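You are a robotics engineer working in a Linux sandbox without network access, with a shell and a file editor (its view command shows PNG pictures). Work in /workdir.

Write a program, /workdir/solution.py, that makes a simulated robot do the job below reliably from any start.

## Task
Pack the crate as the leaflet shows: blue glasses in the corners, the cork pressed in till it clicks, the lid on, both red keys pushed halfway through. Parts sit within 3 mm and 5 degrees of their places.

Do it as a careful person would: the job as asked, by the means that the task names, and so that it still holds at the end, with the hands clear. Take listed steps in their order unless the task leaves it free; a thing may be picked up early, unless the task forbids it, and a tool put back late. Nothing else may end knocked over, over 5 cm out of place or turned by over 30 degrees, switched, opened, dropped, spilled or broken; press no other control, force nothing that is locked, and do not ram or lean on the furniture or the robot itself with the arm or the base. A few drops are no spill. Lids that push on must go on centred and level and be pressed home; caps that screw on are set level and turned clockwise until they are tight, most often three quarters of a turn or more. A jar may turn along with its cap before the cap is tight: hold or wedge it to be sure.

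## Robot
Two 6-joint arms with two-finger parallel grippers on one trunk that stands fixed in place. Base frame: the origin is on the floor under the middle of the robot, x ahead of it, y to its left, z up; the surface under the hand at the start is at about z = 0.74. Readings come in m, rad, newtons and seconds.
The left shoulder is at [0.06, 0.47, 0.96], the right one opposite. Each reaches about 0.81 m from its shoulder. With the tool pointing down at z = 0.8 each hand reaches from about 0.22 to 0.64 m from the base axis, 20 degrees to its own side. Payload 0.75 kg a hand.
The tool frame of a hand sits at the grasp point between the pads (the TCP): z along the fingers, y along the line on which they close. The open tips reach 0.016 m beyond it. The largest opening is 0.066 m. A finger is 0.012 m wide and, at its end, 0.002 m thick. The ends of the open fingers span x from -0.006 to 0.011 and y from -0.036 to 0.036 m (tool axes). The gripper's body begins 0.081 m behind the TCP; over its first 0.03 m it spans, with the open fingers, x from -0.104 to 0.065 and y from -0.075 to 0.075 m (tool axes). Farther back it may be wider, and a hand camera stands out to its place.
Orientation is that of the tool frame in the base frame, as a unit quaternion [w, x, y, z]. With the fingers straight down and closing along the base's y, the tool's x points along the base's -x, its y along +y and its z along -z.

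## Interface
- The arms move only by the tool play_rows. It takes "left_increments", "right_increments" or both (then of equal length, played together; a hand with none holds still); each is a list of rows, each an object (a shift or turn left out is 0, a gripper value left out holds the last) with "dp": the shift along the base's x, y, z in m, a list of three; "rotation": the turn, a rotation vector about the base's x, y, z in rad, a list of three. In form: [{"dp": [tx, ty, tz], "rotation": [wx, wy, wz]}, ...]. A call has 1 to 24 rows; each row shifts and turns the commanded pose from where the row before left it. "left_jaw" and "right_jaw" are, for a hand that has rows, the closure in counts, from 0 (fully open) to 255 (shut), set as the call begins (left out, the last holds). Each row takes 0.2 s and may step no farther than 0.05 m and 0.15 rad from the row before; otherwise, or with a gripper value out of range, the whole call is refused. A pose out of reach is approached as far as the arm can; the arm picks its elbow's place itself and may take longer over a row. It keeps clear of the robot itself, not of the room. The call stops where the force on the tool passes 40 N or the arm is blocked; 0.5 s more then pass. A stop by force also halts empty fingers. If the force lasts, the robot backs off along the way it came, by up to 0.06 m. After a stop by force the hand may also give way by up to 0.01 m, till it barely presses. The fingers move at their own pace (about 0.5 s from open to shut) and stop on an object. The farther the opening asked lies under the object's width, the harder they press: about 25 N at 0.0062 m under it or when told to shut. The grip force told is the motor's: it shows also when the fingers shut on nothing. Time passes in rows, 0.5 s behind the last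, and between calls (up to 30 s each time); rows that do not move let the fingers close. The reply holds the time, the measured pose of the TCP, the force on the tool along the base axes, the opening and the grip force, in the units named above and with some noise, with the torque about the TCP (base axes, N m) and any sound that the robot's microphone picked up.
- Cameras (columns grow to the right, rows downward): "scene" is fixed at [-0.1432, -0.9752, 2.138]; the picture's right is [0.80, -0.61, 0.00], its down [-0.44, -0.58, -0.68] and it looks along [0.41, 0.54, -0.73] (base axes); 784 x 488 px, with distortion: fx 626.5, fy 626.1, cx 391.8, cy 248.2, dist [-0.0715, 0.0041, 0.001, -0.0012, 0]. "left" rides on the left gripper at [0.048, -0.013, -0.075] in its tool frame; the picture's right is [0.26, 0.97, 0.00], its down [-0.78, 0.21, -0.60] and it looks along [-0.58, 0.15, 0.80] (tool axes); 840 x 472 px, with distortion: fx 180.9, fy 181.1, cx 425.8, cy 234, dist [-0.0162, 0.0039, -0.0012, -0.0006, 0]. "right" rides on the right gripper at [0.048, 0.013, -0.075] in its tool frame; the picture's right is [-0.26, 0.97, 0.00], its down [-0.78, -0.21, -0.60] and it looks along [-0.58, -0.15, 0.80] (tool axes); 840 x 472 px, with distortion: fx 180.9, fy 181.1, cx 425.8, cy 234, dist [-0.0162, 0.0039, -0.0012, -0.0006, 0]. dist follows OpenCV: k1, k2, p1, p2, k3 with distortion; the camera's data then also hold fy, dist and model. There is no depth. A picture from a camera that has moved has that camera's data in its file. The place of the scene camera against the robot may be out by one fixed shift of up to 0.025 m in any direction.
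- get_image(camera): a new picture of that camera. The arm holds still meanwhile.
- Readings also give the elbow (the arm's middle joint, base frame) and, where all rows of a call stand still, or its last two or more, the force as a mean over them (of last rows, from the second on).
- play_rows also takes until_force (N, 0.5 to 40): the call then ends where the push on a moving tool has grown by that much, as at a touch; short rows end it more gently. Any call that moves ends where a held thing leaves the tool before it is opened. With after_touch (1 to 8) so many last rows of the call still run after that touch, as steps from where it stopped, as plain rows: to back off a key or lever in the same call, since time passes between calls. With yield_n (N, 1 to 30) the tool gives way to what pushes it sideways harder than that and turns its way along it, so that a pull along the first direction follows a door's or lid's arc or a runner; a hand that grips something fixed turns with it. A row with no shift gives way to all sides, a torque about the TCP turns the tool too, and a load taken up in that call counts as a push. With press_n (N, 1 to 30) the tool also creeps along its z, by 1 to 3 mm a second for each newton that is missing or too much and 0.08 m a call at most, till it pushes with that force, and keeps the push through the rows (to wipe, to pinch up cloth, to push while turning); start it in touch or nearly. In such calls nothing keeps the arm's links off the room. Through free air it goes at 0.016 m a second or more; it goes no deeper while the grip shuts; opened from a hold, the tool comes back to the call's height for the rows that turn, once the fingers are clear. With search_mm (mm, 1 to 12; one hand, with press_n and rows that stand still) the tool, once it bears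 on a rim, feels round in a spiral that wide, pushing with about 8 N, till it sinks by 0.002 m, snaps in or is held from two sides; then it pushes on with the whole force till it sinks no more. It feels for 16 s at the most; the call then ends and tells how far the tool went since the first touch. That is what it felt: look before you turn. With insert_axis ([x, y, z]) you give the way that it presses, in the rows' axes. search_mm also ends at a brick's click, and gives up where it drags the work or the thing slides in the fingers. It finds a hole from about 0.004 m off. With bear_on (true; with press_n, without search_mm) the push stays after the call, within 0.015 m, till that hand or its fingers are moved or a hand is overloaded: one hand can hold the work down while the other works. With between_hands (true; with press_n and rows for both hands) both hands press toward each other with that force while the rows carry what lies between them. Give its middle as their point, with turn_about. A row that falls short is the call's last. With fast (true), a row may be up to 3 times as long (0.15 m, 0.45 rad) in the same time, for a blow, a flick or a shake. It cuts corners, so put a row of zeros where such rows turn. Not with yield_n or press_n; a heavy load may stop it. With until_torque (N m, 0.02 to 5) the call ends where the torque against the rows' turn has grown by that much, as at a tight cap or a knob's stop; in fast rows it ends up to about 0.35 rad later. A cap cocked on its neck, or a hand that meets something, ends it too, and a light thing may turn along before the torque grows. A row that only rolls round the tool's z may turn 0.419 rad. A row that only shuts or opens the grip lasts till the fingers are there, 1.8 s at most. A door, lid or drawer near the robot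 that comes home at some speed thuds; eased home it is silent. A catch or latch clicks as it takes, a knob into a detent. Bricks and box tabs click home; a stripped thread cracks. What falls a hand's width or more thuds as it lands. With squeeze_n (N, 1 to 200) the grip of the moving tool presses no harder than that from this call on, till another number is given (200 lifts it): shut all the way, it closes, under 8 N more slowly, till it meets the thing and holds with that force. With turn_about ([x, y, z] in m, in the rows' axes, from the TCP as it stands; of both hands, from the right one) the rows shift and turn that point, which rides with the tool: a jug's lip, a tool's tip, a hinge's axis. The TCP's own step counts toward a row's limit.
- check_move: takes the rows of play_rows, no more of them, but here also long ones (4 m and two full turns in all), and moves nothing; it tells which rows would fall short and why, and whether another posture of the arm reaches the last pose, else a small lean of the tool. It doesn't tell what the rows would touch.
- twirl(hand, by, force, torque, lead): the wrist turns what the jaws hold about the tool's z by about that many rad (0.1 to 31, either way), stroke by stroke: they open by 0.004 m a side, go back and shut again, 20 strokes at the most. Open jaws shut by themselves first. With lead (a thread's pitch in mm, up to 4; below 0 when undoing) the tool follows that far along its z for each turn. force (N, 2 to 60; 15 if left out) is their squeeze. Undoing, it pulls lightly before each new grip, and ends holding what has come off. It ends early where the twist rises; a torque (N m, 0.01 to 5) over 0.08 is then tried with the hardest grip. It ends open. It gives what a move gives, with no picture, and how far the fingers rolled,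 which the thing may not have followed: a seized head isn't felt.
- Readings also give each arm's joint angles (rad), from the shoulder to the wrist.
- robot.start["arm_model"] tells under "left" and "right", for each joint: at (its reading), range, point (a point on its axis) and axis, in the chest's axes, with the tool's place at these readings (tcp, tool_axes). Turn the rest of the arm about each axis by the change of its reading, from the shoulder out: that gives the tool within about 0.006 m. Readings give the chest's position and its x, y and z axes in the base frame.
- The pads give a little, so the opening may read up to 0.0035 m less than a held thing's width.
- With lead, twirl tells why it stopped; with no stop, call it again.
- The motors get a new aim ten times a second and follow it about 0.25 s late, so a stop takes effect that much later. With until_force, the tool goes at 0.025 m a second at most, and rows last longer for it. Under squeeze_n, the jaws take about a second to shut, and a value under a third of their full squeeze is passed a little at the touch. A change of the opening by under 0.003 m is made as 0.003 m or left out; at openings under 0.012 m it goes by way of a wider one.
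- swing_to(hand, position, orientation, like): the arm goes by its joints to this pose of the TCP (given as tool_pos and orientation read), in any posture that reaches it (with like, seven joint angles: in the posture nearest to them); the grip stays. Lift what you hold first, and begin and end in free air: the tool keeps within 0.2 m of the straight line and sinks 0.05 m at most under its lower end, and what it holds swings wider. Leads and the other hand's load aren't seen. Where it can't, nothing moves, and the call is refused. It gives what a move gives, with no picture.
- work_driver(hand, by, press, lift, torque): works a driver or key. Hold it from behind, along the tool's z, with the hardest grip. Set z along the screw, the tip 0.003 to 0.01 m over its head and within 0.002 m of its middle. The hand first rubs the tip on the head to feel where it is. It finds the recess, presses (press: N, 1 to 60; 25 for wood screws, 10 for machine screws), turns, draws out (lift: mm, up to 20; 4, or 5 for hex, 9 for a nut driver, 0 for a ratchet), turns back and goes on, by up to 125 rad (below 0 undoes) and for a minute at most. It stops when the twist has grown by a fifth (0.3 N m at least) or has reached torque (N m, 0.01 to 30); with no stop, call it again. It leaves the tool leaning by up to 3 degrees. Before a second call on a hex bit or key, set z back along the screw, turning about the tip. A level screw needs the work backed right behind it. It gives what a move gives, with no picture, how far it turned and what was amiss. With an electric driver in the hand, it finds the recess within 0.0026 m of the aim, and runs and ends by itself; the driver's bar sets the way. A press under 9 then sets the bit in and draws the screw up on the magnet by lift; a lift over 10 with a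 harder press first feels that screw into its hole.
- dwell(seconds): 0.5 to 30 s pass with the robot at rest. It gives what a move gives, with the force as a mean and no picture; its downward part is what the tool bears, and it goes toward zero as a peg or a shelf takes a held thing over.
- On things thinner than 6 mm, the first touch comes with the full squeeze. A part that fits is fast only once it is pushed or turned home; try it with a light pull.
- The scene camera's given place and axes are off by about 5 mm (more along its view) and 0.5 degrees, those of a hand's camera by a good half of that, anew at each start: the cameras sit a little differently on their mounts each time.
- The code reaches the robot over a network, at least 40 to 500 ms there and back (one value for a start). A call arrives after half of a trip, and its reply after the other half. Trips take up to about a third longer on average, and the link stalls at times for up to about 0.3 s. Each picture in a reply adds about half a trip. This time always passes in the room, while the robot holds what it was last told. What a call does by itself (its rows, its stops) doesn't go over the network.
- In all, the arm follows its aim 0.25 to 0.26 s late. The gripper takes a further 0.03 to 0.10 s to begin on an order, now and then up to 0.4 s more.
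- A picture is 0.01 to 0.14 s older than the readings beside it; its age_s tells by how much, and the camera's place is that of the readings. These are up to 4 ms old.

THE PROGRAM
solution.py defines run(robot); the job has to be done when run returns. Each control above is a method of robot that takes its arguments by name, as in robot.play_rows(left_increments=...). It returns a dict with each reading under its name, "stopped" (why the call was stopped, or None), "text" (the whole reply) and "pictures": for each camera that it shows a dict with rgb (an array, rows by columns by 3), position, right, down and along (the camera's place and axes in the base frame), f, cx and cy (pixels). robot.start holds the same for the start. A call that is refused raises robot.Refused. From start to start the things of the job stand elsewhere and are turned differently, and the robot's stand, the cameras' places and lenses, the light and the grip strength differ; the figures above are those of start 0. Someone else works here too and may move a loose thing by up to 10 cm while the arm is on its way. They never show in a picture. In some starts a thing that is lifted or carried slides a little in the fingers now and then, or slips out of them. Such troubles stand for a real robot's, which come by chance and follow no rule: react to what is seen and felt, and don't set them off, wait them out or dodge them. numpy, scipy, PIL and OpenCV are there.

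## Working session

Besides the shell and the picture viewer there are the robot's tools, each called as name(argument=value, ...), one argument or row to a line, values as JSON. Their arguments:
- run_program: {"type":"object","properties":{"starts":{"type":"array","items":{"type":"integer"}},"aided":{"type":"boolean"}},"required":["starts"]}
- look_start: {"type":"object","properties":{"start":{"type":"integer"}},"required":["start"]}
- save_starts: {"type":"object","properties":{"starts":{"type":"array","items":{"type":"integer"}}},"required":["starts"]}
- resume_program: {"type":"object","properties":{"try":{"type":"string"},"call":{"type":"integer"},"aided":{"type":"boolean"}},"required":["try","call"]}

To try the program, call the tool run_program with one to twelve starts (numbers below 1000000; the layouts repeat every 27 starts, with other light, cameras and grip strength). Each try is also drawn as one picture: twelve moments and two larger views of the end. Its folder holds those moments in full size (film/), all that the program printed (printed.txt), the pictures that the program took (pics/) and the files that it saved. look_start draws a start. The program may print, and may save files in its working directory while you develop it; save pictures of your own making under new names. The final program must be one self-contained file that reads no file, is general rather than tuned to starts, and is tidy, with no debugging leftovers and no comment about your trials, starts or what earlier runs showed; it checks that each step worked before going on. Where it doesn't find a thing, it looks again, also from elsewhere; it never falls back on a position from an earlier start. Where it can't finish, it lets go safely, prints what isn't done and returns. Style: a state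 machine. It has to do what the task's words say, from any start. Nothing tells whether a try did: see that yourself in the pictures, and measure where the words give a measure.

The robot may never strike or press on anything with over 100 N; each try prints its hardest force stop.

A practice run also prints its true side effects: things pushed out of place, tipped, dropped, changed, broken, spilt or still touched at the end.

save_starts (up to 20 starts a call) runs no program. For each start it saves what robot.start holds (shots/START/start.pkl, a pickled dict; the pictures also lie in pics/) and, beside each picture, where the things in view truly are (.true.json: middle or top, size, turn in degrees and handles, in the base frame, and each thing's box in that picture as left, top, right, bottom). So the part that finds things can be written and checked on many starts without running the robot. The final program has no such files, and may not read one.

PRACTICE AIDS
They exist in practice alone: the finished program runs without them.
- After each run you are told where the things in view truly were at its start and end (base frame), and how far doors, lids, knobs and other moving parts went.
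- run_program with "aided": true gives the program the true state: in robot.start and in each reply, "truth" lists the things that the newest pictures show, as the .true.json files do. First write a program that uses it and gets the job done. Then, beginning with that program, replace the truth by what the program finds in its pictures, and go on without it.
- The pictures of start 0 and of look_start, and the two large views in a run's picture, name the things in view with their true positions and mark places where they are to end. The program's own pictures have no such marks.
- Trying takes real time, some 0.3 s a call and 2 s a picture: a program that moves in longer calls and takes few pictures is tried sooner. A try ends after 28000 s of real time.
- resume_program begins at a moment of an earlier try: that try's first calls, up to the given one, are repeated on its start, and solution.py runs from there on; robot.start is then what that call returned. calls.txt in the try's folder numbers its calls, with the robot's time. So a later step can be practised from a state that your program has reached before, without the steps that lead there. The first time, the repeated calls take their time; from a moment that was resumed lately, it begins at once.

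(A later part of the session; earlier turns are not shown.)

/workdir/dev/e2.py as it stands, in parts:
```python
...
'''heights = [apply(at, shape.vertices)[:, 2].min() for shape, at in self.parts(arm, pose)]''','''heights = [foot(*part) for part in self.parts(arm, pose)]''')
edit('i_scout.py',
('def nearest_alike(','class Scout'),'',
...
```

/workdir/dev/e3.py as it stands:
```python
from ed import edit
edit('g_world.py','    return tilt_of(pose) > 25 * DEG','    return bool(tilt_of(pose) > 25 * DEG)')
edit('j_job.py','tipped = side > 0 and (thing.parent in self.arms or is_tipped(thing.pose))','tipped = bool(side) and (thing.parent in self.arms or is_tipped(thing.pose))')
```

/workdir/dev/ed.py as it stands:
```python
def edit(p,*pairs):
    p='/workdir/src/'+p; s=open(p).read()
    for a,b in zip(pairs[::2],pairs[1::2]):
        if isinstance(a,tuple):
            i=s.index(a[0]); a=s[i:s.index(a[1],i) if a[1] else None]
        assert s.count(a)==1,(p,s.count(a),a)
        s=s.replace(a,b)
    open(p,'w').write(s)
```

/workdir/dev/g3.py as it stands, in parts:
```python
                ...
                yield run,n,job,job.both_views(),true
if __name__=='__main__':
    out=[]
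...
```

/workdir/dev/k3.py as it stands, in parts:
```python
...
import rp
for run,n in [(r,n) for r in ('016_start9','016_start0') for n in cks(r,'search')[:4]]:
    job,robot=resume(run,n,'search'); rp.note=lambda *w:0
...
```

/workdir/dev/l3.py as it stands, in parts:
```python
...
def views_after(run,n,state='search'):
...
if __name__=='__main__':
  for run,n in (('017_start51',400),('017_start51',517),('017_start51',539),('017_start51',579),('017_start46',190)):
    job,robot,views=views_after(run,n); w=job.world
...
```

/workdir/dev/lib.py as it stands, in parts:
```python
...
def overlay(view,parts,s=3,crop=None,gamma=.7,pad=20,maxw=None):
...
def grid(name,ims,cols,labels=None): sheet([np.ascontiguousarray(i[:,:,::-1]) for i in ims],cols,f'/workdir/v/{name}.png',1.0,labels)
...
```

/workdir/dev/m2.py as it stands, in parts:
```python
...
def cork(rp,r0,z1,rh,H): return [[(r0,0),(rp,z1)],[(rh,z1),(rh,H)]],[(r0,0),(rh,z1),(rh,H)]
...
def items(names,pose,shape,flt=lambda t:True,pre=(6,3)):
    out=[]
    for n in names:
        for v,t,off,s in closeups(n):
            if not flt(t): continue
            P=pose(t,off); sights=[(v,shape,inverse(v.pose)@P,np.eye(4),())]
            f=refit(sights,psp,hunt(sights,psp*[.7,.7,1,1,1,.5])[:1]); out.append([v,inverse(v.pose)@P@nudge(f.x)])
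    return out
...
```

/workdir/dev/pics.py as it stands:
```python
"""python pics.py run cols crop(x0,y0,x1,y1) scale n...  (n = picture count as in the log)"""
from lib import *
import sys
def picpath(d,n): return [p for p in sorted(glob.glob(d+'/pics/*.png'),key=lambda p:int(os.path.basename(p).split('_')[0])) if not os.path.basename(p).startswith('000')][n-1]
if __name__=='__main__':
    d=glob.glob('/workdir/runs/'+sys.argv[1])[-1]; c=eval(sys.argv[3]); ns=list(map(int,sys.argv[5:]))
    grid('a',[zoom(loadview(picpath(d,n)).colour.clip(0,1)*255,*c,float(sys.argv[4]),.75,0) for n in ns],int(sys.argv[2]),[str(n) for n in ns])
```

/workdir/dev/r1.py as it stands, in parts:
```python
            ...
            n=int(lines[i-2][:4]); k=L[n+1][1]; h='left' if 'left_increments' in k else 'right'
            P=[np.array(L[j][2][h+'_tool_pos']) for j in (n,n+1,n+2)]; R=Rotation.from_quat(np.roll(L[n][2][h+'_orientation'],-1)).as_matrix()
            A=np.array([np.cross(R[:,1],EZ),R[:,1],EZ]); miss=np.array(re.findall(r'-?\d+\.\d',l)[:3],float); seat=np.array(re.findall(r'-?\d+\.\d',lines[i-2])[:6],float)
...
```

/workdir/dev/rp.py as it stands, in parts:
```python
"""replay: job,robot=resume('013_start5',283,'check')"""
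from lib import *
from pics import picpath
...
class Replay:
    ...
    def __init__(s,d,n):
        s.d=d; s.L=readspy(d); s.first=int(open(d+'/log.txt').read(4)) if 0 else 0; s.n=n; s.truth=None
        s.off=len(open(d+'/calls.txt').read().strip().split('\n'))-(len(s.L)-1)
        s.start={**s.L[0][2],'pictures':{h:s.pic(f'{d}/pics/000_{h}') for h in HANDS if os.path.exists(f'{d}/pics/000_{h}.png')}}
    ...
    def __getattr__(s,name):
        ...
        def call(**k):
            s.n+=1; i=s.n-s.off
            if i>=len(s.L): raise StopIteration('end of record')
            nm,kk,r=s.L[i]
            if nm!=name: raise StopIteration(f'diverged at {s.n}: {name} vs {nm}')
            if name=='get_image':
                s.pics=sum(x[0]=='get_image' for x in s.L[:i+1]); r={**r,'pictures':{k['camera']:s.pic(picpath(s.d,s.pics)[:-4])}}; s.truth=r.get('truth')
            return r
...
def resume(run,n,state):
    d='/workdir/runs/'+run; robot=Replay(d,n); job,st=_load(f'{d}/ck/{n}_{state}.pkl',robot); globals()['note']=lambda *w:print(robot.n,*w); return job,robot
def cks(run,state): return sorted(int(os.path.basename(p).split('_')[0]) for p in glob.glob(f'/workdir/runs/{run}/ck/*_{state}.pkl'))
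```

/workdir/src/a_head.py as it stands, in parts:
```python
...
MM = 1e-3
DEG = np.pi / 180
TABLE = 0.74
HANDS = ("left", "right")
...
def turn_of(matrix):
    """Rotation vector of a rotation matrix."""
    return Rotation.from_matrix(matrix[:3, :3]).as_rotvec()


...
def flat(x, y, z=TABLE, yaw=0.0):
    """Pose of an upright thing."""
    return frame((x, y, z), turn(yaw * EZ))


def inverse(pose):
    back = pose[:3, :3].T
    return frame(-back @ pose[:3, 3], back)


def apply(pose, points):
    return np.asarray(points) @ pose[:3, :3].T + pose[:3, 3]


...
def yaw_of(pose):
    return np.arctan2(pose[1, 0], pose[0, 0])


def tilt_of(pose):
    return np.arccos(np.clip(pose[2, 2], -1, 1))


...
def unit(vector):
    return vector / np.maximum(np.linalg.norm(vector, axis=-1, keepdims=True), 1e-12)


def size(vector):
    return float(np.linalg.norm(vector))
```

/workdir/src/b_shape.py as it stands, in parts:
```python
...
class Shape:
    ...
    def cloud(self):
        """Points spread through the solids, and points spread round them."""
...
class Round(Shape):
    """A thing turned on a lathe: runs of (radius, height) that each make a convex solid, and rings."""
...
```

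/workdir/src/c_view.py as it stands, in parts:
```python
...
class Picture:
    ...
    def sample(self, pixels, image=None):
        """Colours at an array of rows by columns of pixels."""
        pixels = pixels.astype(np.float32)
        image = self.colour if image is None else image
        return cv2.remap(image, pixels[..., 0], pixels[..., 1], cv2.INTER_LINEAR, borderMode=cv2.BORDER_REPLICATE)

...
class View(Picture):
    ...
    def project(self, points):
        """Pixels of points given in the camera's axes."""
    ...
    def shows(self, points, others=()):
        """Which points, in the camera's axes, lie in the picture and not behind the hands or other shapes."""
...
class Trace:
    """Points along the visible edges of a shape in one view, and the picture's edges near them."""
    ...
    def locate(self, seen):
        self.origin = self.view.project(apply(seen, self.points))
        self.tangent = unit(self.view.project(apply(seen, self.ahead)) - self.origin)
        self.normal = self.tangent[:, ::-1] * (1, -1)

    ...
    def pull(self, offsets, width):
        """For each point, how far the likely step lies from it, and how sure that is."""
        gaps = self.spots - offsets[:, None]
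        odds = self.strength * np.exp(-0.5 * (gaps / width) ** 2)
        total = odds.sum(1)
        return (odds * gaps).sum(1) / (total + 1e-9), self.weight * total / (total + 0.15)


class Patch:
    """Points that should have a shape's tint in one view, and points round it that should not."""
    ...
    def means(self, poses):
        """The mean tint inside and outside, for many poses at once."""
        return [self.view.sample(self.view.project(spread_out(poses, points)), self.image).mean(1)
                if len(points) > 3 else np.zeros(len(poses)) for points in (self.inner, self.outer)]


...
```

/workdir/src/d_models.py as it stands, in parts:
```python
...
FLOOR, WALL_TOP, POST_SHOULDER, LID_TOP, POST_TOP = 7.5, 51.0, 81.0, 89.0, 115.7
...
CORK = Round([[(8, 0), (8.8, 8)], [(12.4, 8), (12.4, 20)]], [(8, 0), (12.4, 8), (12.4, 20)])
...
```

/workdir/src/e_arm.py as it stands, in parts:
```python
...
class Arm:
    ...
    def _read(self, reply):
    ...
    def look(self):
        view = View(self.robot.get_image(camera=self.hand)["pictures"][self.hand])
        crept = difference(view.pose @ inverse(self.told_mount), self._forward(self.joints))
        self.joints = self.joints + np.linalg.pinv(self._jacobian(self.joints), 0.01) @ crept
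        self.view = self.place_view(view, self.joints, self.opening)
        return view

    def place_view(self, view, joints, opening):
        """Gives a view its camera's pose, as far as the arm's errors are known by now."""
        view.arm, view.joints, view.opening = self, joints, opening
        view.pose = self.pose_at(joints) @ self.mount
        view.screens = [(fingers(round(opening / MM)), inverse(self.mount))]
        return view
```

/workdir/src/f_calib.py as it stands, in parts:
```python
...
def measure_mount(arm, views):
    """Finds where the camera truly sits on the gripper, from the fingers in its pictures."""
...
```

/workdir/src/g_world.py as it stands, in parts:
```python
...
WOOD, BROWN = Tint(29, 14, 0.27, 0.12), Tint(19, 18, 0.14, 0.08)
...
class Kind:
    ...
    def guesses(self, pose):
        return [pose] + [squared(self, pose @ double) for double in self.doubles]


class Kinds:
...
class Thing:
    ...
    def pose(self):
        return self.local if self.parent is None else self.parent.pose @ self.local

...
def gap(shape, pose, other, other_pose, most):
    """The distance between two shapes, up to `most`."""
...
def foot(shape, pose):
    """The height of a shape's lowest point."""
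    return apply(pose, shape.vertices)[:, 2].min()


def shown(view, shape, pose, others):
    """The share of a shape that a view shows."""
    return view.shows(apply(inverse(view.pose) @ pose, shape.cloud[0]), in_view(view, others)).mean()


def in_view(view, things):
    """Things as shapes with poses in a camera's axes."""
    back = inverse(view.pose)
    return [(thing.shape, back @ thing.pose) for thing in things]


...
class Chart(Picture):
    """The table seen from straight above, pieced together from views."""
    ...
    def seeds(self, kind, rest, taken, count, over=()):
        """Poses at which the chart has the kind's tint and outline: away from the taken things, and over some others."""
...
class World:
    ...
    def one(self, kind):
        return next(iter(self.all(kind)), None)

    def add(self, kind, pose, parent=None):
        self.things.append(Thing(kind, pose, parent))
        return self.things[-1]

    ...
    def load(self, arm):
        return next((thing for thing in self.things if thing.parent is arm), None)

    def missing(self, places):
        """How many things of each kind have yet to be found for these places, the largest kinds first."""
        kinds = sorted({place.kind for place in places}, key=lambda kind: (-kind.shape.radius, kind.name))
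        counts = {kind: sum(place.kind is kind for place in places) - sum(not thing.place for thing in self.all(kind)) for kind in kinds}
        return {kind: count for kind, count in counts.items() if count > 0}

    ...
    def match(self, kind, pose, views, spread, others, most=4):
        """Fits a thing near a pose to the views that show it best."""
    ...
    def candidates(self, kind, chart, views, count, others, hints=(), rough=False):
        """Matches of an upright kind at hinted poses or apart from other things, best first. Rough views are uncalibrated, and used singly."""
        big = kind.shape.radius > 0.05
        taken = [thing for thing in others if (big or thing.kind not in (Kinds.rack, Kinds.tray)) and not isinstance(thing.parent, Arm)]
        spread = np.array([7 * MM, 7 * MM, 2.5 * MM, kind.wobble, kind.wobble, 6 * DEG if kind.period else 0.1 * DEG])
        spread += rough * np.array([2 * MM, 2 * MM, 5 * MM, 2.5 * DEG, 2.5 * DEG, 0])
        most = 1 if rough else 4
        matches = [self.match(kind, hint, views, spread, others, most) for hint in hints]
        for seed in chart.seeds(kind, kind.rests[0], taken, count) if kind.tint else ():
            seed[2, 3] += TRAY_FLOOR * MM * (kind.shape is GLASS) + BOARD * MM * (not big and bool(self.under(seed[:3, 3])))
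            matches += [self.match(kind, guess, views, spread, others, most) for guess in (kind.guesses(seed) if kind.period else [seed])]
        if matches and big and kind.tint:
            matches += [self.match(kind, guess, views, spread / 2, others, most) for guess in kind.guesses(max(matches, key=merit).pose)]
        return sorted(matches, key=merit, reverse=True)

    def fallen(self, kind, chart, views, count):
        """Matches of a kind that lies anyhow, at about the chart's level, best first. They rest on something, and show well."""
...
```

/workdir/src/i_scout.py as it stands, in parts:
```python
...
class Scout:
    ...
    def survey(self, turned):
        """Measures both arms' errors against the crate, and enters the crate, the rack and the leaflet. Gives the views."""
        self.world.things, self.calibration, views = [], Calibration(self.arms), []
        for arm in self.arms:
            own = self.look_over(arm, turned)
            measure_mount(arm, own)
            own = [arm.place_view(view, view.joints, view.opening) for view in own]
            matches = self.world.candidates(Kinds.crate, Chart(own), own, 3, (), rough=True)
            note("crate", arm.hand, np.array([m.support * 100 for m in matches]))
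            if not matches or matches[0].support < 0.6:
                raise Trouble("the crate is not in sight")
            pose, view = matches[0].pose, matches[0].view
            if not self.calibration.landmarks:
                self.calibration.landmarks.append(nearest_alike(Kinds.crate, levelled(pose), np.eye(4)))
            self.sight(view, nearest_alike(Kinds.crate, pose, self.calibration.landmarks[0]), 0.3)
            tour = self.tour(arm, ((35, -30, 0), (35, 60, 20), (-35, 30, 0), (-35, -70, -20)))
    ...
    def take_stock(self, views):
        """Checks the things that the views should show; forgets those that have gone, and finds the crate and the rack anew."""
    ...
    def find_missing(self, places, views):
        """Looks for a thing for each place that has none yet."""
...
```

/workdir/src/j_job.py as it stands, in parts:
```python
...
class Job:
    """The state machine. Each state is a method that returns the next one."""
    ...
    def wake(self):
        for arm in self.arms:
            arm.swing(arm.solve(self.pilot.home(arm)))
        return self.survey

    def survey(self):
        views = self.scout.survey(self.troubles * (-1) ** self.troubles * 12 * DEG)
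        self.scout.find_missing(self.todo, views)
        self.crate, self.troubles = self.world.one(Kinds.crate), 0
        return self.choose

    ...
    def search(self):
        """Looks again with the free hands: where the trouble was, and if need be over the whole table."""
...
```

View /workdir/v/a.png

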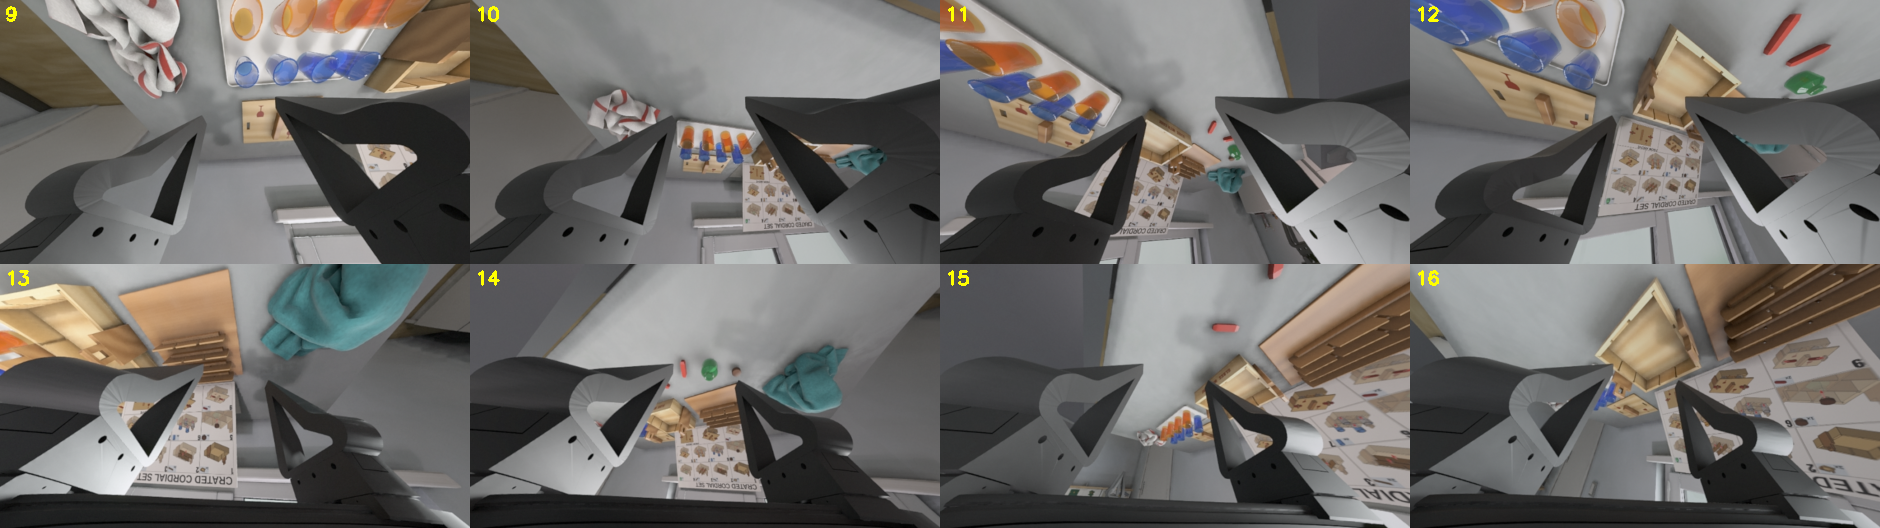

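```bash
cd /workdir/dev && cat > s2.py <<'EOF'
from rp import *
import rp,sys
np.set_printoptions(precision=1,suppress=True,linewidth=200)
def survey_views(run):
    """-> list of (arm, 4 views) for each look_over of the survey"""
    d='/workdir/runs/'+run; robot=Replay(d,0); job=Job(robot); L=robot.L; out=[]; views=[]
    marks=[int(l[:4]) for l in open(d+'/log.txt') if l[14:].startswith('crate ')]
    i=1-robot.off
    while robot.n<marks[-1]:
        nm,k,r=L[i]; i+=1
        if nm=='get_image': views.append(job.pilot.look(job.arms[HANDS.index(k['camera'])]))
        else:
            robot.n+=1
            for a in job.arms:
                if a.hand+'_tool_pos' in r: a._read(r)
        if robot.n in marks: out.append((views[-1].arm,views[-4:]))
    return job,out
if __name__=='__main__':
    job,out=survey_views('018_start60'); ims=[]
    for arm,own in out[1:3]:
        measure_mount(arm,own); own=[arm.place_view(v,v.joints,v.opening) for v in own]
        for level in (16,30):
            ch=Chart(own,TABLE+level*MM); print(arm.hand,level,[(s[:2,3]/MM,round(yaw_of(s)/DEG)) for s in ch.seeds(Kinds.crate,np.eye(4),[],3)])
        ims.append((ch.colour.clip(0,1)**.7*255).astype(np.uint8).repeat(2,0).repeat(2,1))
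        for m in job.world.candidates(Kinds.crate,Chart(own),own,3,(),rough=True)[:4]: print('  ',round(m.support,2),m.count,m.pose[:3,3]/MM,turn_of(m.pose)/DEG,own.index(m.view))
        m=job.world.candidates(Kinds.crate,Chart(own),own,0,(),[flat(.559,.023)],rough=True)[0]; print('  hint',round(m.support,2),m.count,m.pose[:3,3]/MM,turn_of(m.pose)/DEG,own.index(m.view))
    grid('a',ims,2)
EOF
python s2.py
```

```text
right 16 [(array([ 768., -300.]), 90), (array([594.,  24.]), 90), (array([597., 210.]), 90)]
right 30 [(array([585.,  57.]), 90), (array([ 753., -300.]), 90), (array([585., 195.]), 90)]
   0.55 321 [577.1  36.3 737. ] [ -5.2  -1.2 178.3] 3
   0.55 321 [577.2  36.3 736.8] [ -5.3  -1.2 178.3] 3
   0.48 237 [ 742.3 -298.6  734.6] [  3.3  -3.  178.4] 0
   0.48 367 [574.6  40.4 740.6] [  4.3   1.4 -90.1] 3
  hint 0.78 338 [565.5  33.1 749.6] [ 1.8 -1.5 -1.1] 3
left 16 [(array([564., 258.]), 0), (array([567.,  24.]), 0), (array([ 741., -225.]), 0)]
left 30 [(array([555.,  24.]), 0), (array([573., 270.]), 90), (array([ 732., -210.]), 0)]
   0.74 437 [546.6  27.6 739.6] [-1.5  4.8  1.1] 3
   0.74 437 [546.6  27.6 739.6] [-1.5  4.8  1.1] 3
   0.51 409 [558.9  26.4 734.1] [-0.8  2.4 91.3] 3
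   0.51 409 [558.9  26.4 734.1] [-0.8  2.4 91.3] 3
  hint 0.74 437 [546.6  27.6 739.6] [-1.5  4.7  1.1] 3
```

```bash
cd /workdir/dev && cat > s3.py <<'EOF'
from s2 import *
rng=np.random.default_rng(1); res=[]
def cand(W,own,level,wide,again):
    kind=Kinds.crate; spread=np.array([wide*MM,wide*MM,7.5*MM,3.2*DEG,3.2*DEG,6*DEG]); ms=[]
    for seed in Chart(own,TABLE+level*MM).seeds(kind,np.eye(4),[],3):
        ms+=[W.match(kind,g,own,spread,(),1) for g in kind.guesses(seed)]
    for k in again:
        ms+=[W.match(kind,g,own,spread*k,(),1) for g in kind.guesses(max(ms,key=merit).pose)]
    return max(ms,key=merit).support
runs=sorted(d.split('/')[-1] for p in ('016*','017*','018*') for d in glob.glob('/workdir/runs/'+p) if os.path.exists(d+'/log.txt'))[int(sys.argv[1])::2]
for run in runs:
    try: job,out=survey_views(run)
    except Exception as e: continue
    for arm,own in out[:2]:
        measure_mount(arm,own)
        for t in range(2):
            arm.errors=np.r_[0,0,0,rng.normal(size=3)*2*DEG,0,0,0]*t
            own=[arm.place_view(v,v.joints,v.opening) for v in own]
            res.append([cand(job.world,own,*v) for v in ((16,9,[.5]),(30,9,[.5]),(30,13,[1,.5]),(23,13,[1,.5]))])
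R=np.array(res); print(len(R),(R<.62).sum(0),(R<.7).sum(0))
EOF
(timeout 570 python s3.py 0 & timeout 570 python s3.py 1; wait)
```

```text
36 [2 1 1 0] [2 1 1 0]
40 [3 2 0 0] [3 2 0 0]
```

```bash
cd /workdir/dev && cat > s4.py <<'EOF'
from l3 import *
d='/workdir/runs/018_start61'; robot=Replay(d,0); job=Job(robot); rp.note=lambda *w:0
job.wake(); views=job.scout.survey(0); job.scout.find_missing(job.todo,views); W=job.world
print({k.name:c for k,c in W.missing(job.todo).items()})
ch=Chart(views)
for kind in W.missing(job.todo):
    for m in W.candidates(kind,ch,views,5,W.things): print(kind.name,round(m.support,2),round(m.tint,2),m.count,m.pose[:3,3]/MM,round(tilt_of(m.pose)/DEG))
grid('a',[(ch.colour.clip(0,1)**.7*255).astype(np.uint8).repeat(3,0).repeat(3,1)],1)
EOF
python s4.py
```

```text
crate left [80.6 50.2 50.2 47.1 38.4 36.4 33.1 27.1]
sight 0.81 [-0.  0. -0.] [-0.  0.  0.]
sight 0.8 [-0.8 -1.1  0.7] [-0.3  0.2 -0. ]
sight 0.79 [ 0.   0.5 -0.8] [-0.1 -0.  -0. ]
sight 0.82 [ 0.6  0.  -0.5] [-0.2 -0.1  0. ]
sight 0.81 [-0.1 -0.5  0.3] [-0.1  0.2  0. ]
crate right [79.3 79.3 61.4 47.9 44.1 37.3 34.1 22.9]
sight 0.79 [ 0.  0. -0.] [ 0. -0.  0.]
sight 0.81 [-1.1  0.3  0.3] [0.1 0.1 0.3]
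sight 0.77 [-0.6 -1.2 -0.3] [-0.1  0.  -0. ]
sight 0.75 [-0.3 -1.3  0.3] [ 0.1 -0.  -0. ]
sight 0.81 [0.1 0.6 1.1] [ 0.2  0.1 -0. ]
sight 0.8 [-0.   0.4 -0.2] [0.1 0.  0. ]
refind rack [80.  79.9 45.6 45.4 31.5] [538.  213.  739.7]
leaflet 0.73 [675.1  55.2 743.2]
found lid 0.74 0.72 [542.8 193.2 747.3] 2
found blue glass 0.56 0.87 [ 535.4 -284.7  779.5] 0
found blue glass 0.56 0.94 [ 530.6 -218.8  779.2] 1
found blue glass 0.54 0.79 [ 539.9 -350.4  779.3] 0
found blue glass 0.53 0.92 [ 544.4 -415.7  779.8] 1
found orange glass 0.62 0.89 [ 464.5 -225.3  777.3] 1
found orange glass 0.51 0.95 [ 474.2 -356.6  778.1] 0
found orange glass 0.51 0.97 [ 469.4 -291.7  777.1] 0
found flask 0.61 0.87 [518.5 341.6 774.2] 15
found key 0.79 1.0 [688.7 358.2 748.9] 0
found key 0.77 0.99 [325.8  82.9 746.3] 2
{'orange glass': 1, 'cork': 1}
orange glass 0.64 0.79 145 [ 478.3 -426.4  743.3] 0
orange glass 0.31 0.48 438 [ 725.6 -239.9  740.3] 0
orange glass 0.32 0.39 266 [616.1 281.2 751.6] 0
orange glass 0.17 0.9 396 [ 673.5 -295.7  742.2] 1
orange glass 0.25 0.18 412 [ 782.4 -430.5  740.1] 1
cork 0.52 0.93 180 [414.8 282.1 738.2] 14
cork 0.41 0.87 94 [623.5 311.4 739. ] 2
cork 0.35 1.0 208 [ 784.2 -433.   729.3] 4
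cork 0.47 0.26 196 [ 406.5 -561.   737.5] 5
cork 0.67 0.0 27 [ 460.3 -230.8  735.8] 0
```

View /workdir/v/a.png

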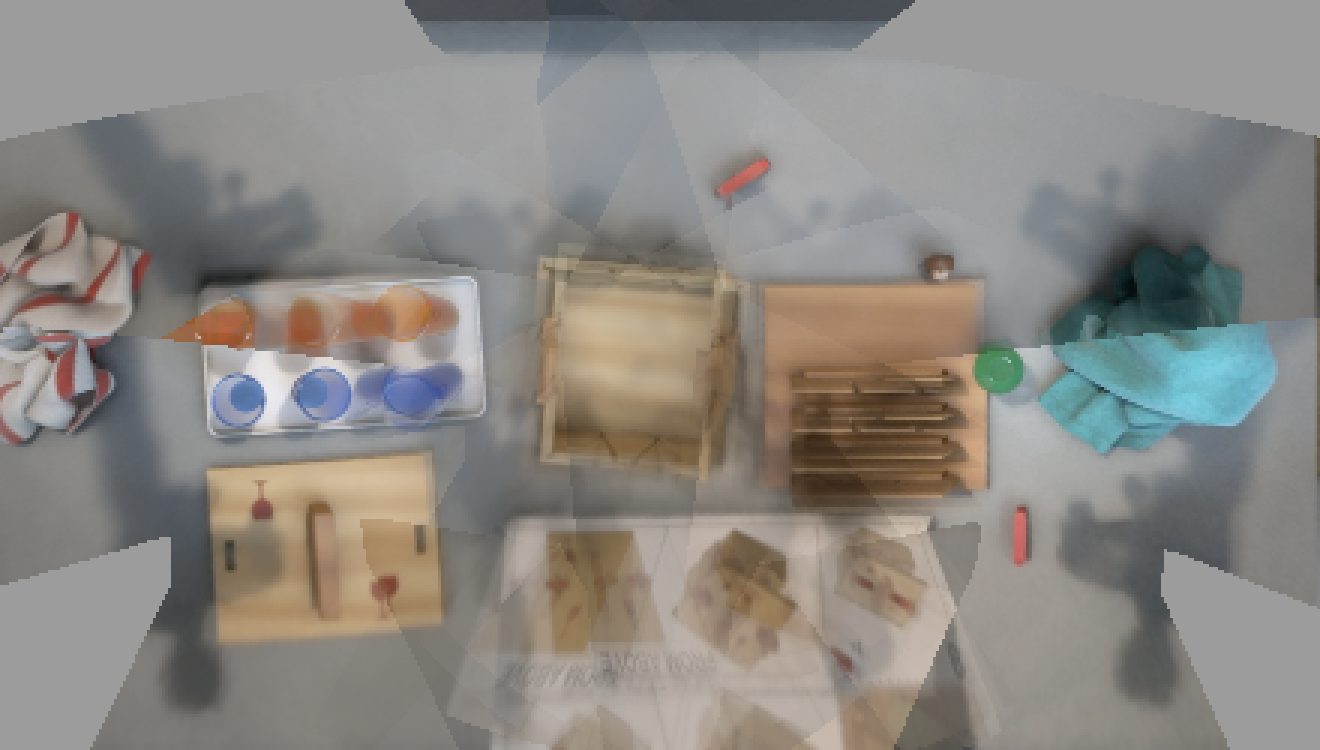

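```bash
cd /workdir/dev && cat > e4.py <<'EOF'
from ed import edit
edit('g_world.py',
'''        spread += rough * np.array([2 * MM, 2 * MM, 5 * MM, 2.5 * DEG, 2.5 * DEG, 0])''',
'''        spread += rough * np.array([6 * MM, 6 * MM, 5 * MM, 2.5 * DEG, 2.5 * DEG, 0])''',
'''        if matches and big and kind.tint:
            matches += [self.match(kind, guess, views, spread / 2, others, most) for guess in kind.guesses(max(matches, key=merit).pose)]
''','''        for factor in (1, 0.5) if matches and big and kind.tint else ():
            matches += [self.match(kind, guess, views, factor * spread, others, most) for guess in kind.guesses(max(matches, key=merit).pose)]
''')
edit('i_scout.py','Kinds.crate, Chart(own), own, 3','Kinds.crate, Chart(own, TABLE + 23 * MM), own, 3')
EOF
python e4.py; cat > f1.py <<'EOF'
"""bench: metrics of true and false candidates"""
from l3 import *
import l3
def quiet(*w): pass
def metrics(W,kind,m,views):
    pose=m.pose; space=min([foot(kind.shape,pose)-TABLE]+[gap(kind.shape,pose,o.shape,o.pose,0.02) for o in W.things])
    S=[(shown(v,kind.shape,pose,W.things),v) for v in views]; sh=max(s for s,_ in S)
    use=sorted([(s/size(pose[:3,3]-v.pose[:3,3])**2,v) for s,v in S if s>.15],key=lambda e:-e[0])[:2]
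    tot=nov=sup=0; ins=[]; outs=[]
    for _,view in use:
        seen=inverse(view.pose)@pose; others=in_view(view,W.things)
        t=Trace(view,kind.shape,seen,others,3.0)
        if t.count<3: continue
        t.search(seen,2); w=t.pull(np.zeros(t.count),0.8)[1]; new=np.ones(t.count,bool)
        for shape,at in others:
            if size(np.cross(unit(apply(at,shape.middle)),unit(apply(seen,kind.shape.middle))))>shape.radius/size(apply(at,shape.middle))+kind.shape.radius/size(seen[:3,3]): continue
            k=Trace(view,shape,at,others,2.0)
            if not k.count: continue
            k.locate(at); d=t.origin[:,None]-k.origin
            new&=~((np.linalg.norm(d,axis=2)<3)&(abs((d*k.normal).sum(2))<1.5)&(abs(t.tangent@k.tangent.T)>.9)).any(1)
        tot+=t.weight.sum(); sup+=w.sum(); nov+=w[new].sum()
        a,b=Patch(view,kind.shape,kind.tint or WOOD,seen,others).means(seen[None]); ins.append(a[0]); outs.append(b[0])
    return dict(kind=kind.name,support=m.support,tint=m.tint,count=m.count,space=space/MM,shown=sh,sup2=sup/max(tot,1),novel=nov/max(tot,1),ins=np.mean(ins or [0]),outs=np.mean(outs or [0]),pos=apply(pose,kind.shape.middle)/MM,tilt=tilt_of(pose)/DEG)
KINDS=[Kinds.slots_up,Kinds.flask,Kinds.cork,Kinds.blue,Kinds.orange,Kinds.key,Kinds.lid]
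def bench(tag,job,views,out):
    W=job.world; charts=[Chart(views,TABLE+(g+16)*MM) for g in (0,WALL_TOP)]
    for kind in KINDS:
        for c,ch in enumerate(charts):
            for m in W.fallen(kind,ch,views,3)[:4]:
                if m.support>.4: out.append({**metrics(W,kind,m,views),'tag':tag,'how':'fallen%d'%c})
    for t in list(W.things):
        if t.kind in KINDS and not t.place and t.parent not in job.arms:
            W.things.remove(t); m=W.match(t.kind,t.pose,views,np.repeat([2*MM,2*DEG],3),W.things)
            if m.count: out.append({**metrics(W,t.kind,m,views),'tag':tag,'how':'known'})
            W.things.append(t)
if __name__=='__main__':
    out=[]; half=int(sys.argv[1])
    jobs=[(r,0) for r in ('018_start60','018_start61','018_start62','018_start63','017_start42','017_start43','017_start49','017_start52','016_start10','016_start17')]
    jobs=[('017_start51',517),('017_start46',190)]+[(r,n) for r in ('018_start60','018_start61','018_start62','018_start63') for n in cks(r,'search')[:4]]+jobs[1:]
    for run,n in jobs[half::2]:
        try:
            if n: job,robot,views=views_after(run,n)
            else:
                robot=Replay('/workdir/runs/'+run,0); job=Job(robot); rp.note=quiet; job.wake(); views=job.scout.survey(0)
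        except BaseException as e: print(run,n,'skip',repr(e)); continue
        if not views: continue
        rp.note=quiet
        job.world.things=[t for t in job.world.things if t.parent not in job.arms]
        if n: job.scout.take_stock(views)
        job.scout.find_missing(job.todo,views); t0=time.time(); bench((run,n),job,views,out); print(run,n,len(views),round(time.time()-t0),flush=True)
        pickle.dump(out,open(f'/tmp/f1_{half}.pkl','wb'))
EOF
sed -i "s/globals()\['note'\]=lambda \*w:print(robot.n,\*w)/globals()['note']=(lambda *w:print(robot.n,*w)) if os.environ.get('V') else (lambda *w:0)/" rp.py; sed -i "s/^from lib import \*$/from lib import *\nimport lib; lib.note=lambda *w:print(*w) if os.environ.get('V') else 0/" rp.py; head -4 rp.py
(python f1.py 0 > /tmp/f1a.txt 2>&1 & python f1.py 1 > /tmp/f1b.txt 2>&1; wait); cat /tmp/f1a.txt /tmp/f1b.txt | cut -c1-150 | tail -40
```

```text
"""replay: job,robot=resume('013_start5',283,'check')"""
from lib import *
import lib; lib.note=lambda *w:print(*w) if os.environ.get('V') else 0
from pics import picpath
Traceback (most recent call last):
  File "/workdir/dev/f1.py", line 50, in <module>
    job.scout.find_missing(job.todo,views); t0=time.time(); bench((run,n),job,views,out); print(run,n,len(views),round(time.time()-t0),flush=True)
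                                                            ~~~~~^^^^^^^^^^^^^^^^^^^^^^^
  File "/workdir/dev/f1.py", line 30, in bench
    if m.support>.4: out.append({**metrics(W,kind,m,views),'tag':tag,'how':'fallen%d'%c})
                                   ~~~~~~~^^^^^^^^^^^^^^^^
  File "/workdir/dev/f1.py", line 17, in metrics
    k=Trace(view,shape,at,others,2.0)
  File "/workdir/src/c_view.py", line 117, in __init__
    share = np.concatenate([(np.arange(n) + 0.5) / n for n in counts])
ValueError: need at least one array to concatenate
Traceback (most recent call last):
  File "/workdir/dev/f1.py", line 50, in <module>
    job.scout.find_missing(job.todo,views); t0=time.time(); bench((run,n),job,views,out); print(run,n,len(views),round(time.time()-t0),flush=True)
                                                            ~~~~~^^^^^^^^^^^^^^^^^^^^^^^
  File "/workdir/dev/f1.py", line 30, in bench
    if m.support>.4: out.append({**metrics(W,kind,m,views),'tag':tag,'how':'fallen%d'%c})
                                   ~~~~~~~^^^^^^^^^^^^^^^^
  File "/workdir/dev/f1.py", line 17, in metrics
    k=Trace(view,shape,at,others,2.0)
  File "/workdir/src/c_view.py", line 117, in __init__
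    share = np.concatenate([(np.arange(n) + 0.5) / n for n in counts])
ValueError: need at least one array to concatenate
```

```bash
cd /workdir/dev && python - <<'EOF'
from ed import edit
edit('c_view.py','share = np.concatenate([(np.arange(n) + 0.5) / n for n in counts])','share = (np.arange(len(index)) - (np.cumsum(counts) - counts)[index] + 0.5) / counts[index]')
EOF
(python f1.py 0 > /tmp/f1a.txt 2>&1 & python f1.py 1 > /tmp/f1b.txt 2>&1; wait); cat /tmp/f1a.txt /tmp/f1b.txt | cut -c1-150 | tail -40
```

```text
Still running in the background as job /tmp/bash_jobs.1000/22163ad6a65e (pid 5767).
```

```bash
cd /workdir/dev && cat /tmp/f1a.txt /tmp/f1b.txt | cut -c1-100 | tr '\n' ';'; cat > f2.py <<'EOF'
import pickle,numpy as np,sys
np.set_printoptions(precision=0,suppress=True)
O=pickle.load(open('/tmp/f1_0.pkl','rb'))+pickle.load(open('/tmp/f1_1.pkl','rb'))
for kind in sorted({o['kind'] for o in O}):
    K=[o for o in O if o['kind']==kind and o['how']=='known' and o['support']>.42]
    print('\n##',kind,len(K),*['%s %s'%(f,(100*np.percentile([o[f] for o in K],[0,5,50])).round()) for f in('support','novel','tint','shown')],'contrast',(100*np.percentile([o['ins']-o['outs'] for o in K],[0,5,50])).round(),'space',np.percentile([o['space'] for o in K],[0,5,95,100]))
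    F=[o for o in O if o['kind']==kind and o['how']!='known' and o['tint']>.3 and o['support']>.44]; seen=set(); n=0
    for o in sorted(F,key=lambda o:-o['novel']*min(o['tint']+.3,1)):
        key=(o['tag'][0],tuple((o['pos']/25).round()))
        if key in seen: continue
        seen.add(key); n+=1
        if n<=7: print(' ',o['tag'][0][2:],o['tag'][1],o['how'][-1],*['%s %d'%(f[:3],100*o[f]) for f in('support','novel','tint','ins','outs','shown')],'n',o['count'],'sp %.0f'%o['space'],o['pos'],'tilt %.0f'%o['tilt'])
EOF
python f2.py
```

```text
017_start51 517 8 54;018_start60 144 2 21;018_start60 348 8 51;018_start61 55 4 37;018_start61 148 10 57;018_start62 81 2 23;018_start62 158 8 53;018_start63 83 2 22;018_start63 192 6 44;018_start61 0 16 77;018_start63 0 16 72;017_start43 0 16 78;017_start52 0 skip Trouble('the crate has been moved');016_start17 0 16 69;017_start46 190 4 39;018_start60 221 2 22;018_start61 101 12 70;018_start61 240 2 23;018_start62 92 12 69;018_start62 181 8 54;018_start63 151 2 22;018_start63 230 6 48;018_start62 0 16 75;017_start42 0 skip Trouble('the crate has been moved');017_start49 0 16 79;016_start10 0 16 74;
## blue glass 77 support [45. 50. 60.] novel [50. 54. 69.] tint [68. 84. 92.] shown [ 49.  63. 100.] contrast [17. 44. 82.] space [-2. -2.  1.  2.]
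  8_start60 221 0 sup 56 nov 62 tin 90 ins 90 out 1 sho 100 n 101 sp -5 [535.  11. 763.] tilt 102
  7_start51 517 0 sup 53 nov 61 tin 98 ins 98 out 36 sho 100 n 341 sp -2 [ 584. -163.  767.] tilt 74
  7_start51 517 0 sup 53 nov 56 tin 98 ins 99 out 18 sho 100 n 385 sp -2 [ 619. -202.  766.] tilt 79
  7_start51 517 0 sup 50 nov 55 tin 98 ins 98 out 40 sho 95 n 308 sp -3 [ 586. -162.  768.] tilt 110

## cork 16 support [46. 55. 72.] novel [24. 36. 77.] tint [85. 88. 99.] shown [ 60.  87. 100.] contrast [ 0.  0. 85.] space [-5. -4.  1.  2.]
  8_start62 81 0 sup 83 nov 85 tin 100 ins 100 out 99 sho 61 n 45 sp -5 [ 743. -157.  749.] tilt 153
  8_start60 144 0 sup 75 nov 79 tin 76 ins 76 out 17 sho 100 n 58 sp 5 [ 577. -514.  758.] tilt 32
  8_start62 81 0 sup 73 nov 74 tin 100 ins 100 out 99 sho 100 n 60 sp 1 [ 739. -164.  760.] tilt 73
  8_start61 0 0 sup 70 nov 70 tin 97 ins 96 out 28 sho 100 n 228 sp 0 [416. 279. 753.] tilt 93
  8_start60 221 0 sup 63 nov 67 tin 76 ins 76 out 25 sho 100 n 56 sp -3 [ 607. -594.  752.] tilt 148
  8_start60 144 0 sup 62 nov 70 tin 64 ins 64 out 22 sho 100 n 65 sp 1 [ 582. -592.  756.] tilt 149
  8_start60 221 0 sup 54 nov 62 tin 73 ins 73 out 23 sho 100 n 60 sp -1 [ 561. -527.  751.] tilt 67

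## divider with its slots up 36 support [70. 71. 76.] novel [34. 40. 58.] tint [100. 100. 100.] shown [29. 45. 89.] contrast [-0.  0. 22.] space [-3. -3.  0.  1.]
  7_start46 190 0 sup 81 nov 83 tin 100 ins 99 out 1 sho 100 n 135 sp -0 [461. 129. 742.] tilt 90
  8_start60 144 1 sup 65 nov 68 tin 100 ins 97 out 56 sho 85 n 50 sp -4 [378.  41. 810.] tilt 48
  8_start61 101 0 sup 54 nov 67 tin 100 ins 69 out 10 sho 100 n 124 sp -5 [390. 663. 761.] tilt 25
  8_start61 101 0 sup 62 nov 66 tin 100 ins 34 out 3 sho 100 n 95 sp -0 [314. 662. 761.] tilt 23
  8_start60 221 1 sup 55 nov 59 tin 100 ins 51 out 65 sho 68 n 66 sp 2 [401.  -4. 812.] tilt 147
  8_start60 144 1 sup 82 nov 58 tin 100 ins 99 out 99 sho 87 n 45 sp -4 [367.  19. 796.] tilt 76
  8_start60 221 1 sup 62 nov 56 tin 100 ins 73 out 90 sho 72 n 80 sp -2 [403. -15. 809.] tilt 34

## flask 17 support [52. 56. 63.] novel [54. 59. 68.] tint [59. 74. 86.] shown [ 97.  99. 100.] contrast [59. 74. 86.] space [-5. -3.  1.  2.]

## key 39 support [68. 69. 76.] novel [64. 68. 77.] tint [82. 90. 98.] shown [ 31.  96. 100.] contrast [81. 90. 99.] space [-5. -3.  1.  1.]
  7_start49 0 0 sup 74 nov 77 tin 86 ins 96 out 0 sho 100 n 128 sp 2 [640.  86. 750.] tilt 2
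  7_start43 0 0 sup 74 nov 75 tin 78 ins 63 out 0 sho 100 n 118 sp -2 [643.  81. 747.] tilt 1
  6_start17 0 0 sup 61 nov 66 tin 64 ins 64 out 6 sho 100 n 47 sp -4 [ 510. -486.  748.] tilt 73
  8_start60 348 0 sup 68 nov 62 tin 74 ins 57 out 4 sho 100 n 46 sp -6 [ 581. -547.  746.] tilt 24
  8_start62 92 0 sup 60 nov 60 tin 61 ins 61 out 6 sho 100 n 60 sp 3 [ 527. -495.  756.] tilt 22
  8_start63 230 0 sup 61 nov 67 tin 49 ins 49 out 8 sho 100 n 48 sp 8 [ 449. -506.  760.] tilt 88
  8_start62 92 0 sup 60 nov 58 tin 48 ins 47 out 11 sho 100 n 59 sp -4 [ 509. -498.  747.] tilt 65

## lid 18 support [69. 71. 76.] novel [75. 76. 79.] tint [94. 95. 99.] shown [83. 91. 99.] contrast [93. 96. 99.] space [-3. -3. -1.  0.]
  8_start61 101 0 sup 75 nov 79 tin 97 ins 98 out 0 sho 100 n 470 sp -0 [ 705. -339.  757.] tilt 0
  8_start61 55 1 sup 47 nov 38 tin 96 ins 96 out 54 sho 81 n 328 sp -4 [479. -19. 814.] tilt 24
  6_start17 0 0 sup 45 nov 24 tin 97 ins 96 out 21 sho 74 n 581 sp -4 [527. 310. 778.] tilt 1
  8_start61 55 1 sup 51 nov 23 tin 99 ins 99 out 63 sho 88 n 250 sp -4 [518. -20. 800.] tilt 7
  7_start46 190 1 sup 45 nov 17 tin 90 ins 93 out 19 sho 80 n 189 sp -4 [326.   8. 810.] tilt 13

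## orange glass 86 support [47. 51. 57.] novel [49. 54. 65.] tint [51. 64. 94.] shown [ 50.  71. 100.] contrast [38. 51. 84.] space [-4. -2.  1.  3.]
  8_start60 221 1 sup 59 nov 59 tin 90 ins 90 out 48 sho 81 n 62 sp -6 [333.  50. 816.] tilt 39
  8_start62 81 0 sup 61 nov 52 tin 65 ins 65 out 30 sho 100 n 106 sp 5 [ 743. -129.  772.] tilt 90
  8_start61 55 1 sup 47 nov 42 tin 63 ins 63 out 66 sho 100 n 197 sp -4 [429. -55. 824.] tilt 146
  8_start60 144 1 sup 47 nov 36 tin 95 ins 95 out 30 sho 91 n 74 sp -4 [355.  56. 790.] tilt 108
  8_start62 81 1 sup 48 nov 35 tin 87 ins 87 out 44 sho 90 n 84 sp -5 [326. -56. 812.] tilt 88
  8_start60 221 1 sup 44 nov 32 tin 83 ins 83 out 71 sho 100 n 106 sp -2 [314.  41. 806.] tilt 108
  8_start60 144 1 sup 50 nov 32 tin 70 ins 70 out 17 sho 68 n 61 sp 8 [390.  12. 842.] tilt 145
```

```bash
cd /workdir/dev && cat > c3.py <<'EOF'
from l3 import *
PLUG,HEAD=Round([[(8,0),(8.8,8)]],[]),Round([[(12.4,8),(12.4,20)]],[])
def paleness(view,seen,others):
    light=[]
    for part,cover in((PLUG,HEAD),(HEAD,PLUG)):
        pts=apply(seen,part.cloud[0]); pts=pts[view.shows(pts,[*others,(cover,seen)])]
        light.append((view.sample(view.project(pts)[None]).mean() if len(pts) else np.nan,len(pts)))
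    return light
ims=[]
def test(tag,job,pose,views):
    W=job.world; oth=[t for t in W.things if t.kind is not Kinds.cork]; row=[]
    for g in Kinds.cork.guesses(pose):
        m=W.match(Kinds.cork,g,views,np.repeat([3.5*MM,4*DEG],3),oth); v=m.view; seen=inverse(v.pose)@m.pose
        (a,n),(b,k)=paleness(v,seen,in_view(v,oth)); row.append('tilt %3.0f z %.0f sup %.2f tint %.2f plug %.2f/%d head %.2f'%(tilt_of(m.pose)/DEG,apply(m.pose,CORK.middle)[2]/MM,m.support,m.tint,a,n,b))
    ims.append(overlay(m.view,[(CORK,seen)],maxw=160,pad=8)[:120,:120]); print(tag,*row,sep=' | ')
for run in ['018_start63','017_start42','017_start43','017_start49','017_start52','016_start10','016_start0','016_start9']:
    for l in open(f'/workdir/runs/{run}/log.txt'):
        if 'take cork' in l:
            n=int(l[:4]); job,robot,views=views_after(run,n,'choose'); pose=job.world.one(Kinds.cork).pose
            for v in views[:2]: test((run,n),job,pose,[v])
robot=Replay('/workdir/runs/018_start61',0); job=Job(robot); job.wake(); views=job.scout.survey(0)
m=job.world.fallen(Kinds.cork,Chart(views),views,3)[0]; test('lying',job,m.pose,views)
EOF
python c3.py 2>&1 | tail -24; grep -h "key" ../runs/017_start43/log.txt | grep found
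```

```text
('018_start63', 133) | tilt   2 z 753 sup 0.80 tint 1.00 plug nan/0 head 0.31 | tilt 174 z 752 sup 0.35 tint 1.00 plug 0.32/70 head 0.31
('018_start63', 133) | tilt   3 z 753 sup 0.82 tint 1.00 plug nan/0 head 0.32 | tilt 177 z 760 sup 0.69 tint 1.00 plug 0.34/70 head 0.28
('018_start63', 158) | tilt   3 z 749 sup 0.80 tint 0.91 plug nan/0 head 0.51 | tilt 176 z 751 sup 0.75 tint 0.92 plug 0.72/70 head 0.32
('018_start63', 158) | tilt   4 z 747 sup 0.84 tint 0.91 plug nan/0 head 0.37 | tilt 176 z 754 sup 0.76 tint 0.94 plug 0.51/70 head 0.23
('017_start42', 276) | tilt   2 z 749 sup 0.83 tint 1.00 plug nan/0 head 0.32 | tilt 179 z 749 sup 0.36 tint 1.00 plug 0.31/70 head 0.31
('017_start42', 276) | tilt   3 z 750 sup 0.84 tint 1.00 plug nan/0 head 0.27 | tilt 177 z 757 sup 0.71 tint 1.00 plug 0.26/70 head 0.27
Traceback (most recent call last):
  File "/workdir/dev/c3.py", line 19, in <module>
    n=int(l[:4]); job,robot,views=views_after(run,n,'choose'); pose=job.world.one(Kinds.cork).pose
                                                                    ^^^^^^^^^^^^^^^^^^^^^^^^^^^^^^
AttributeError: 'NoneType' object has no attribute 'pose'
  39  17  117 found key 0.68 0.98 [334.9 255.3 746.2] 1
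  86  32  303 found key 0.71 0.98 [642.5 80.1 746.4] 2
 615 153 1551 found key 0.77 0.99 [334.1 253.4 746.3] 1
```

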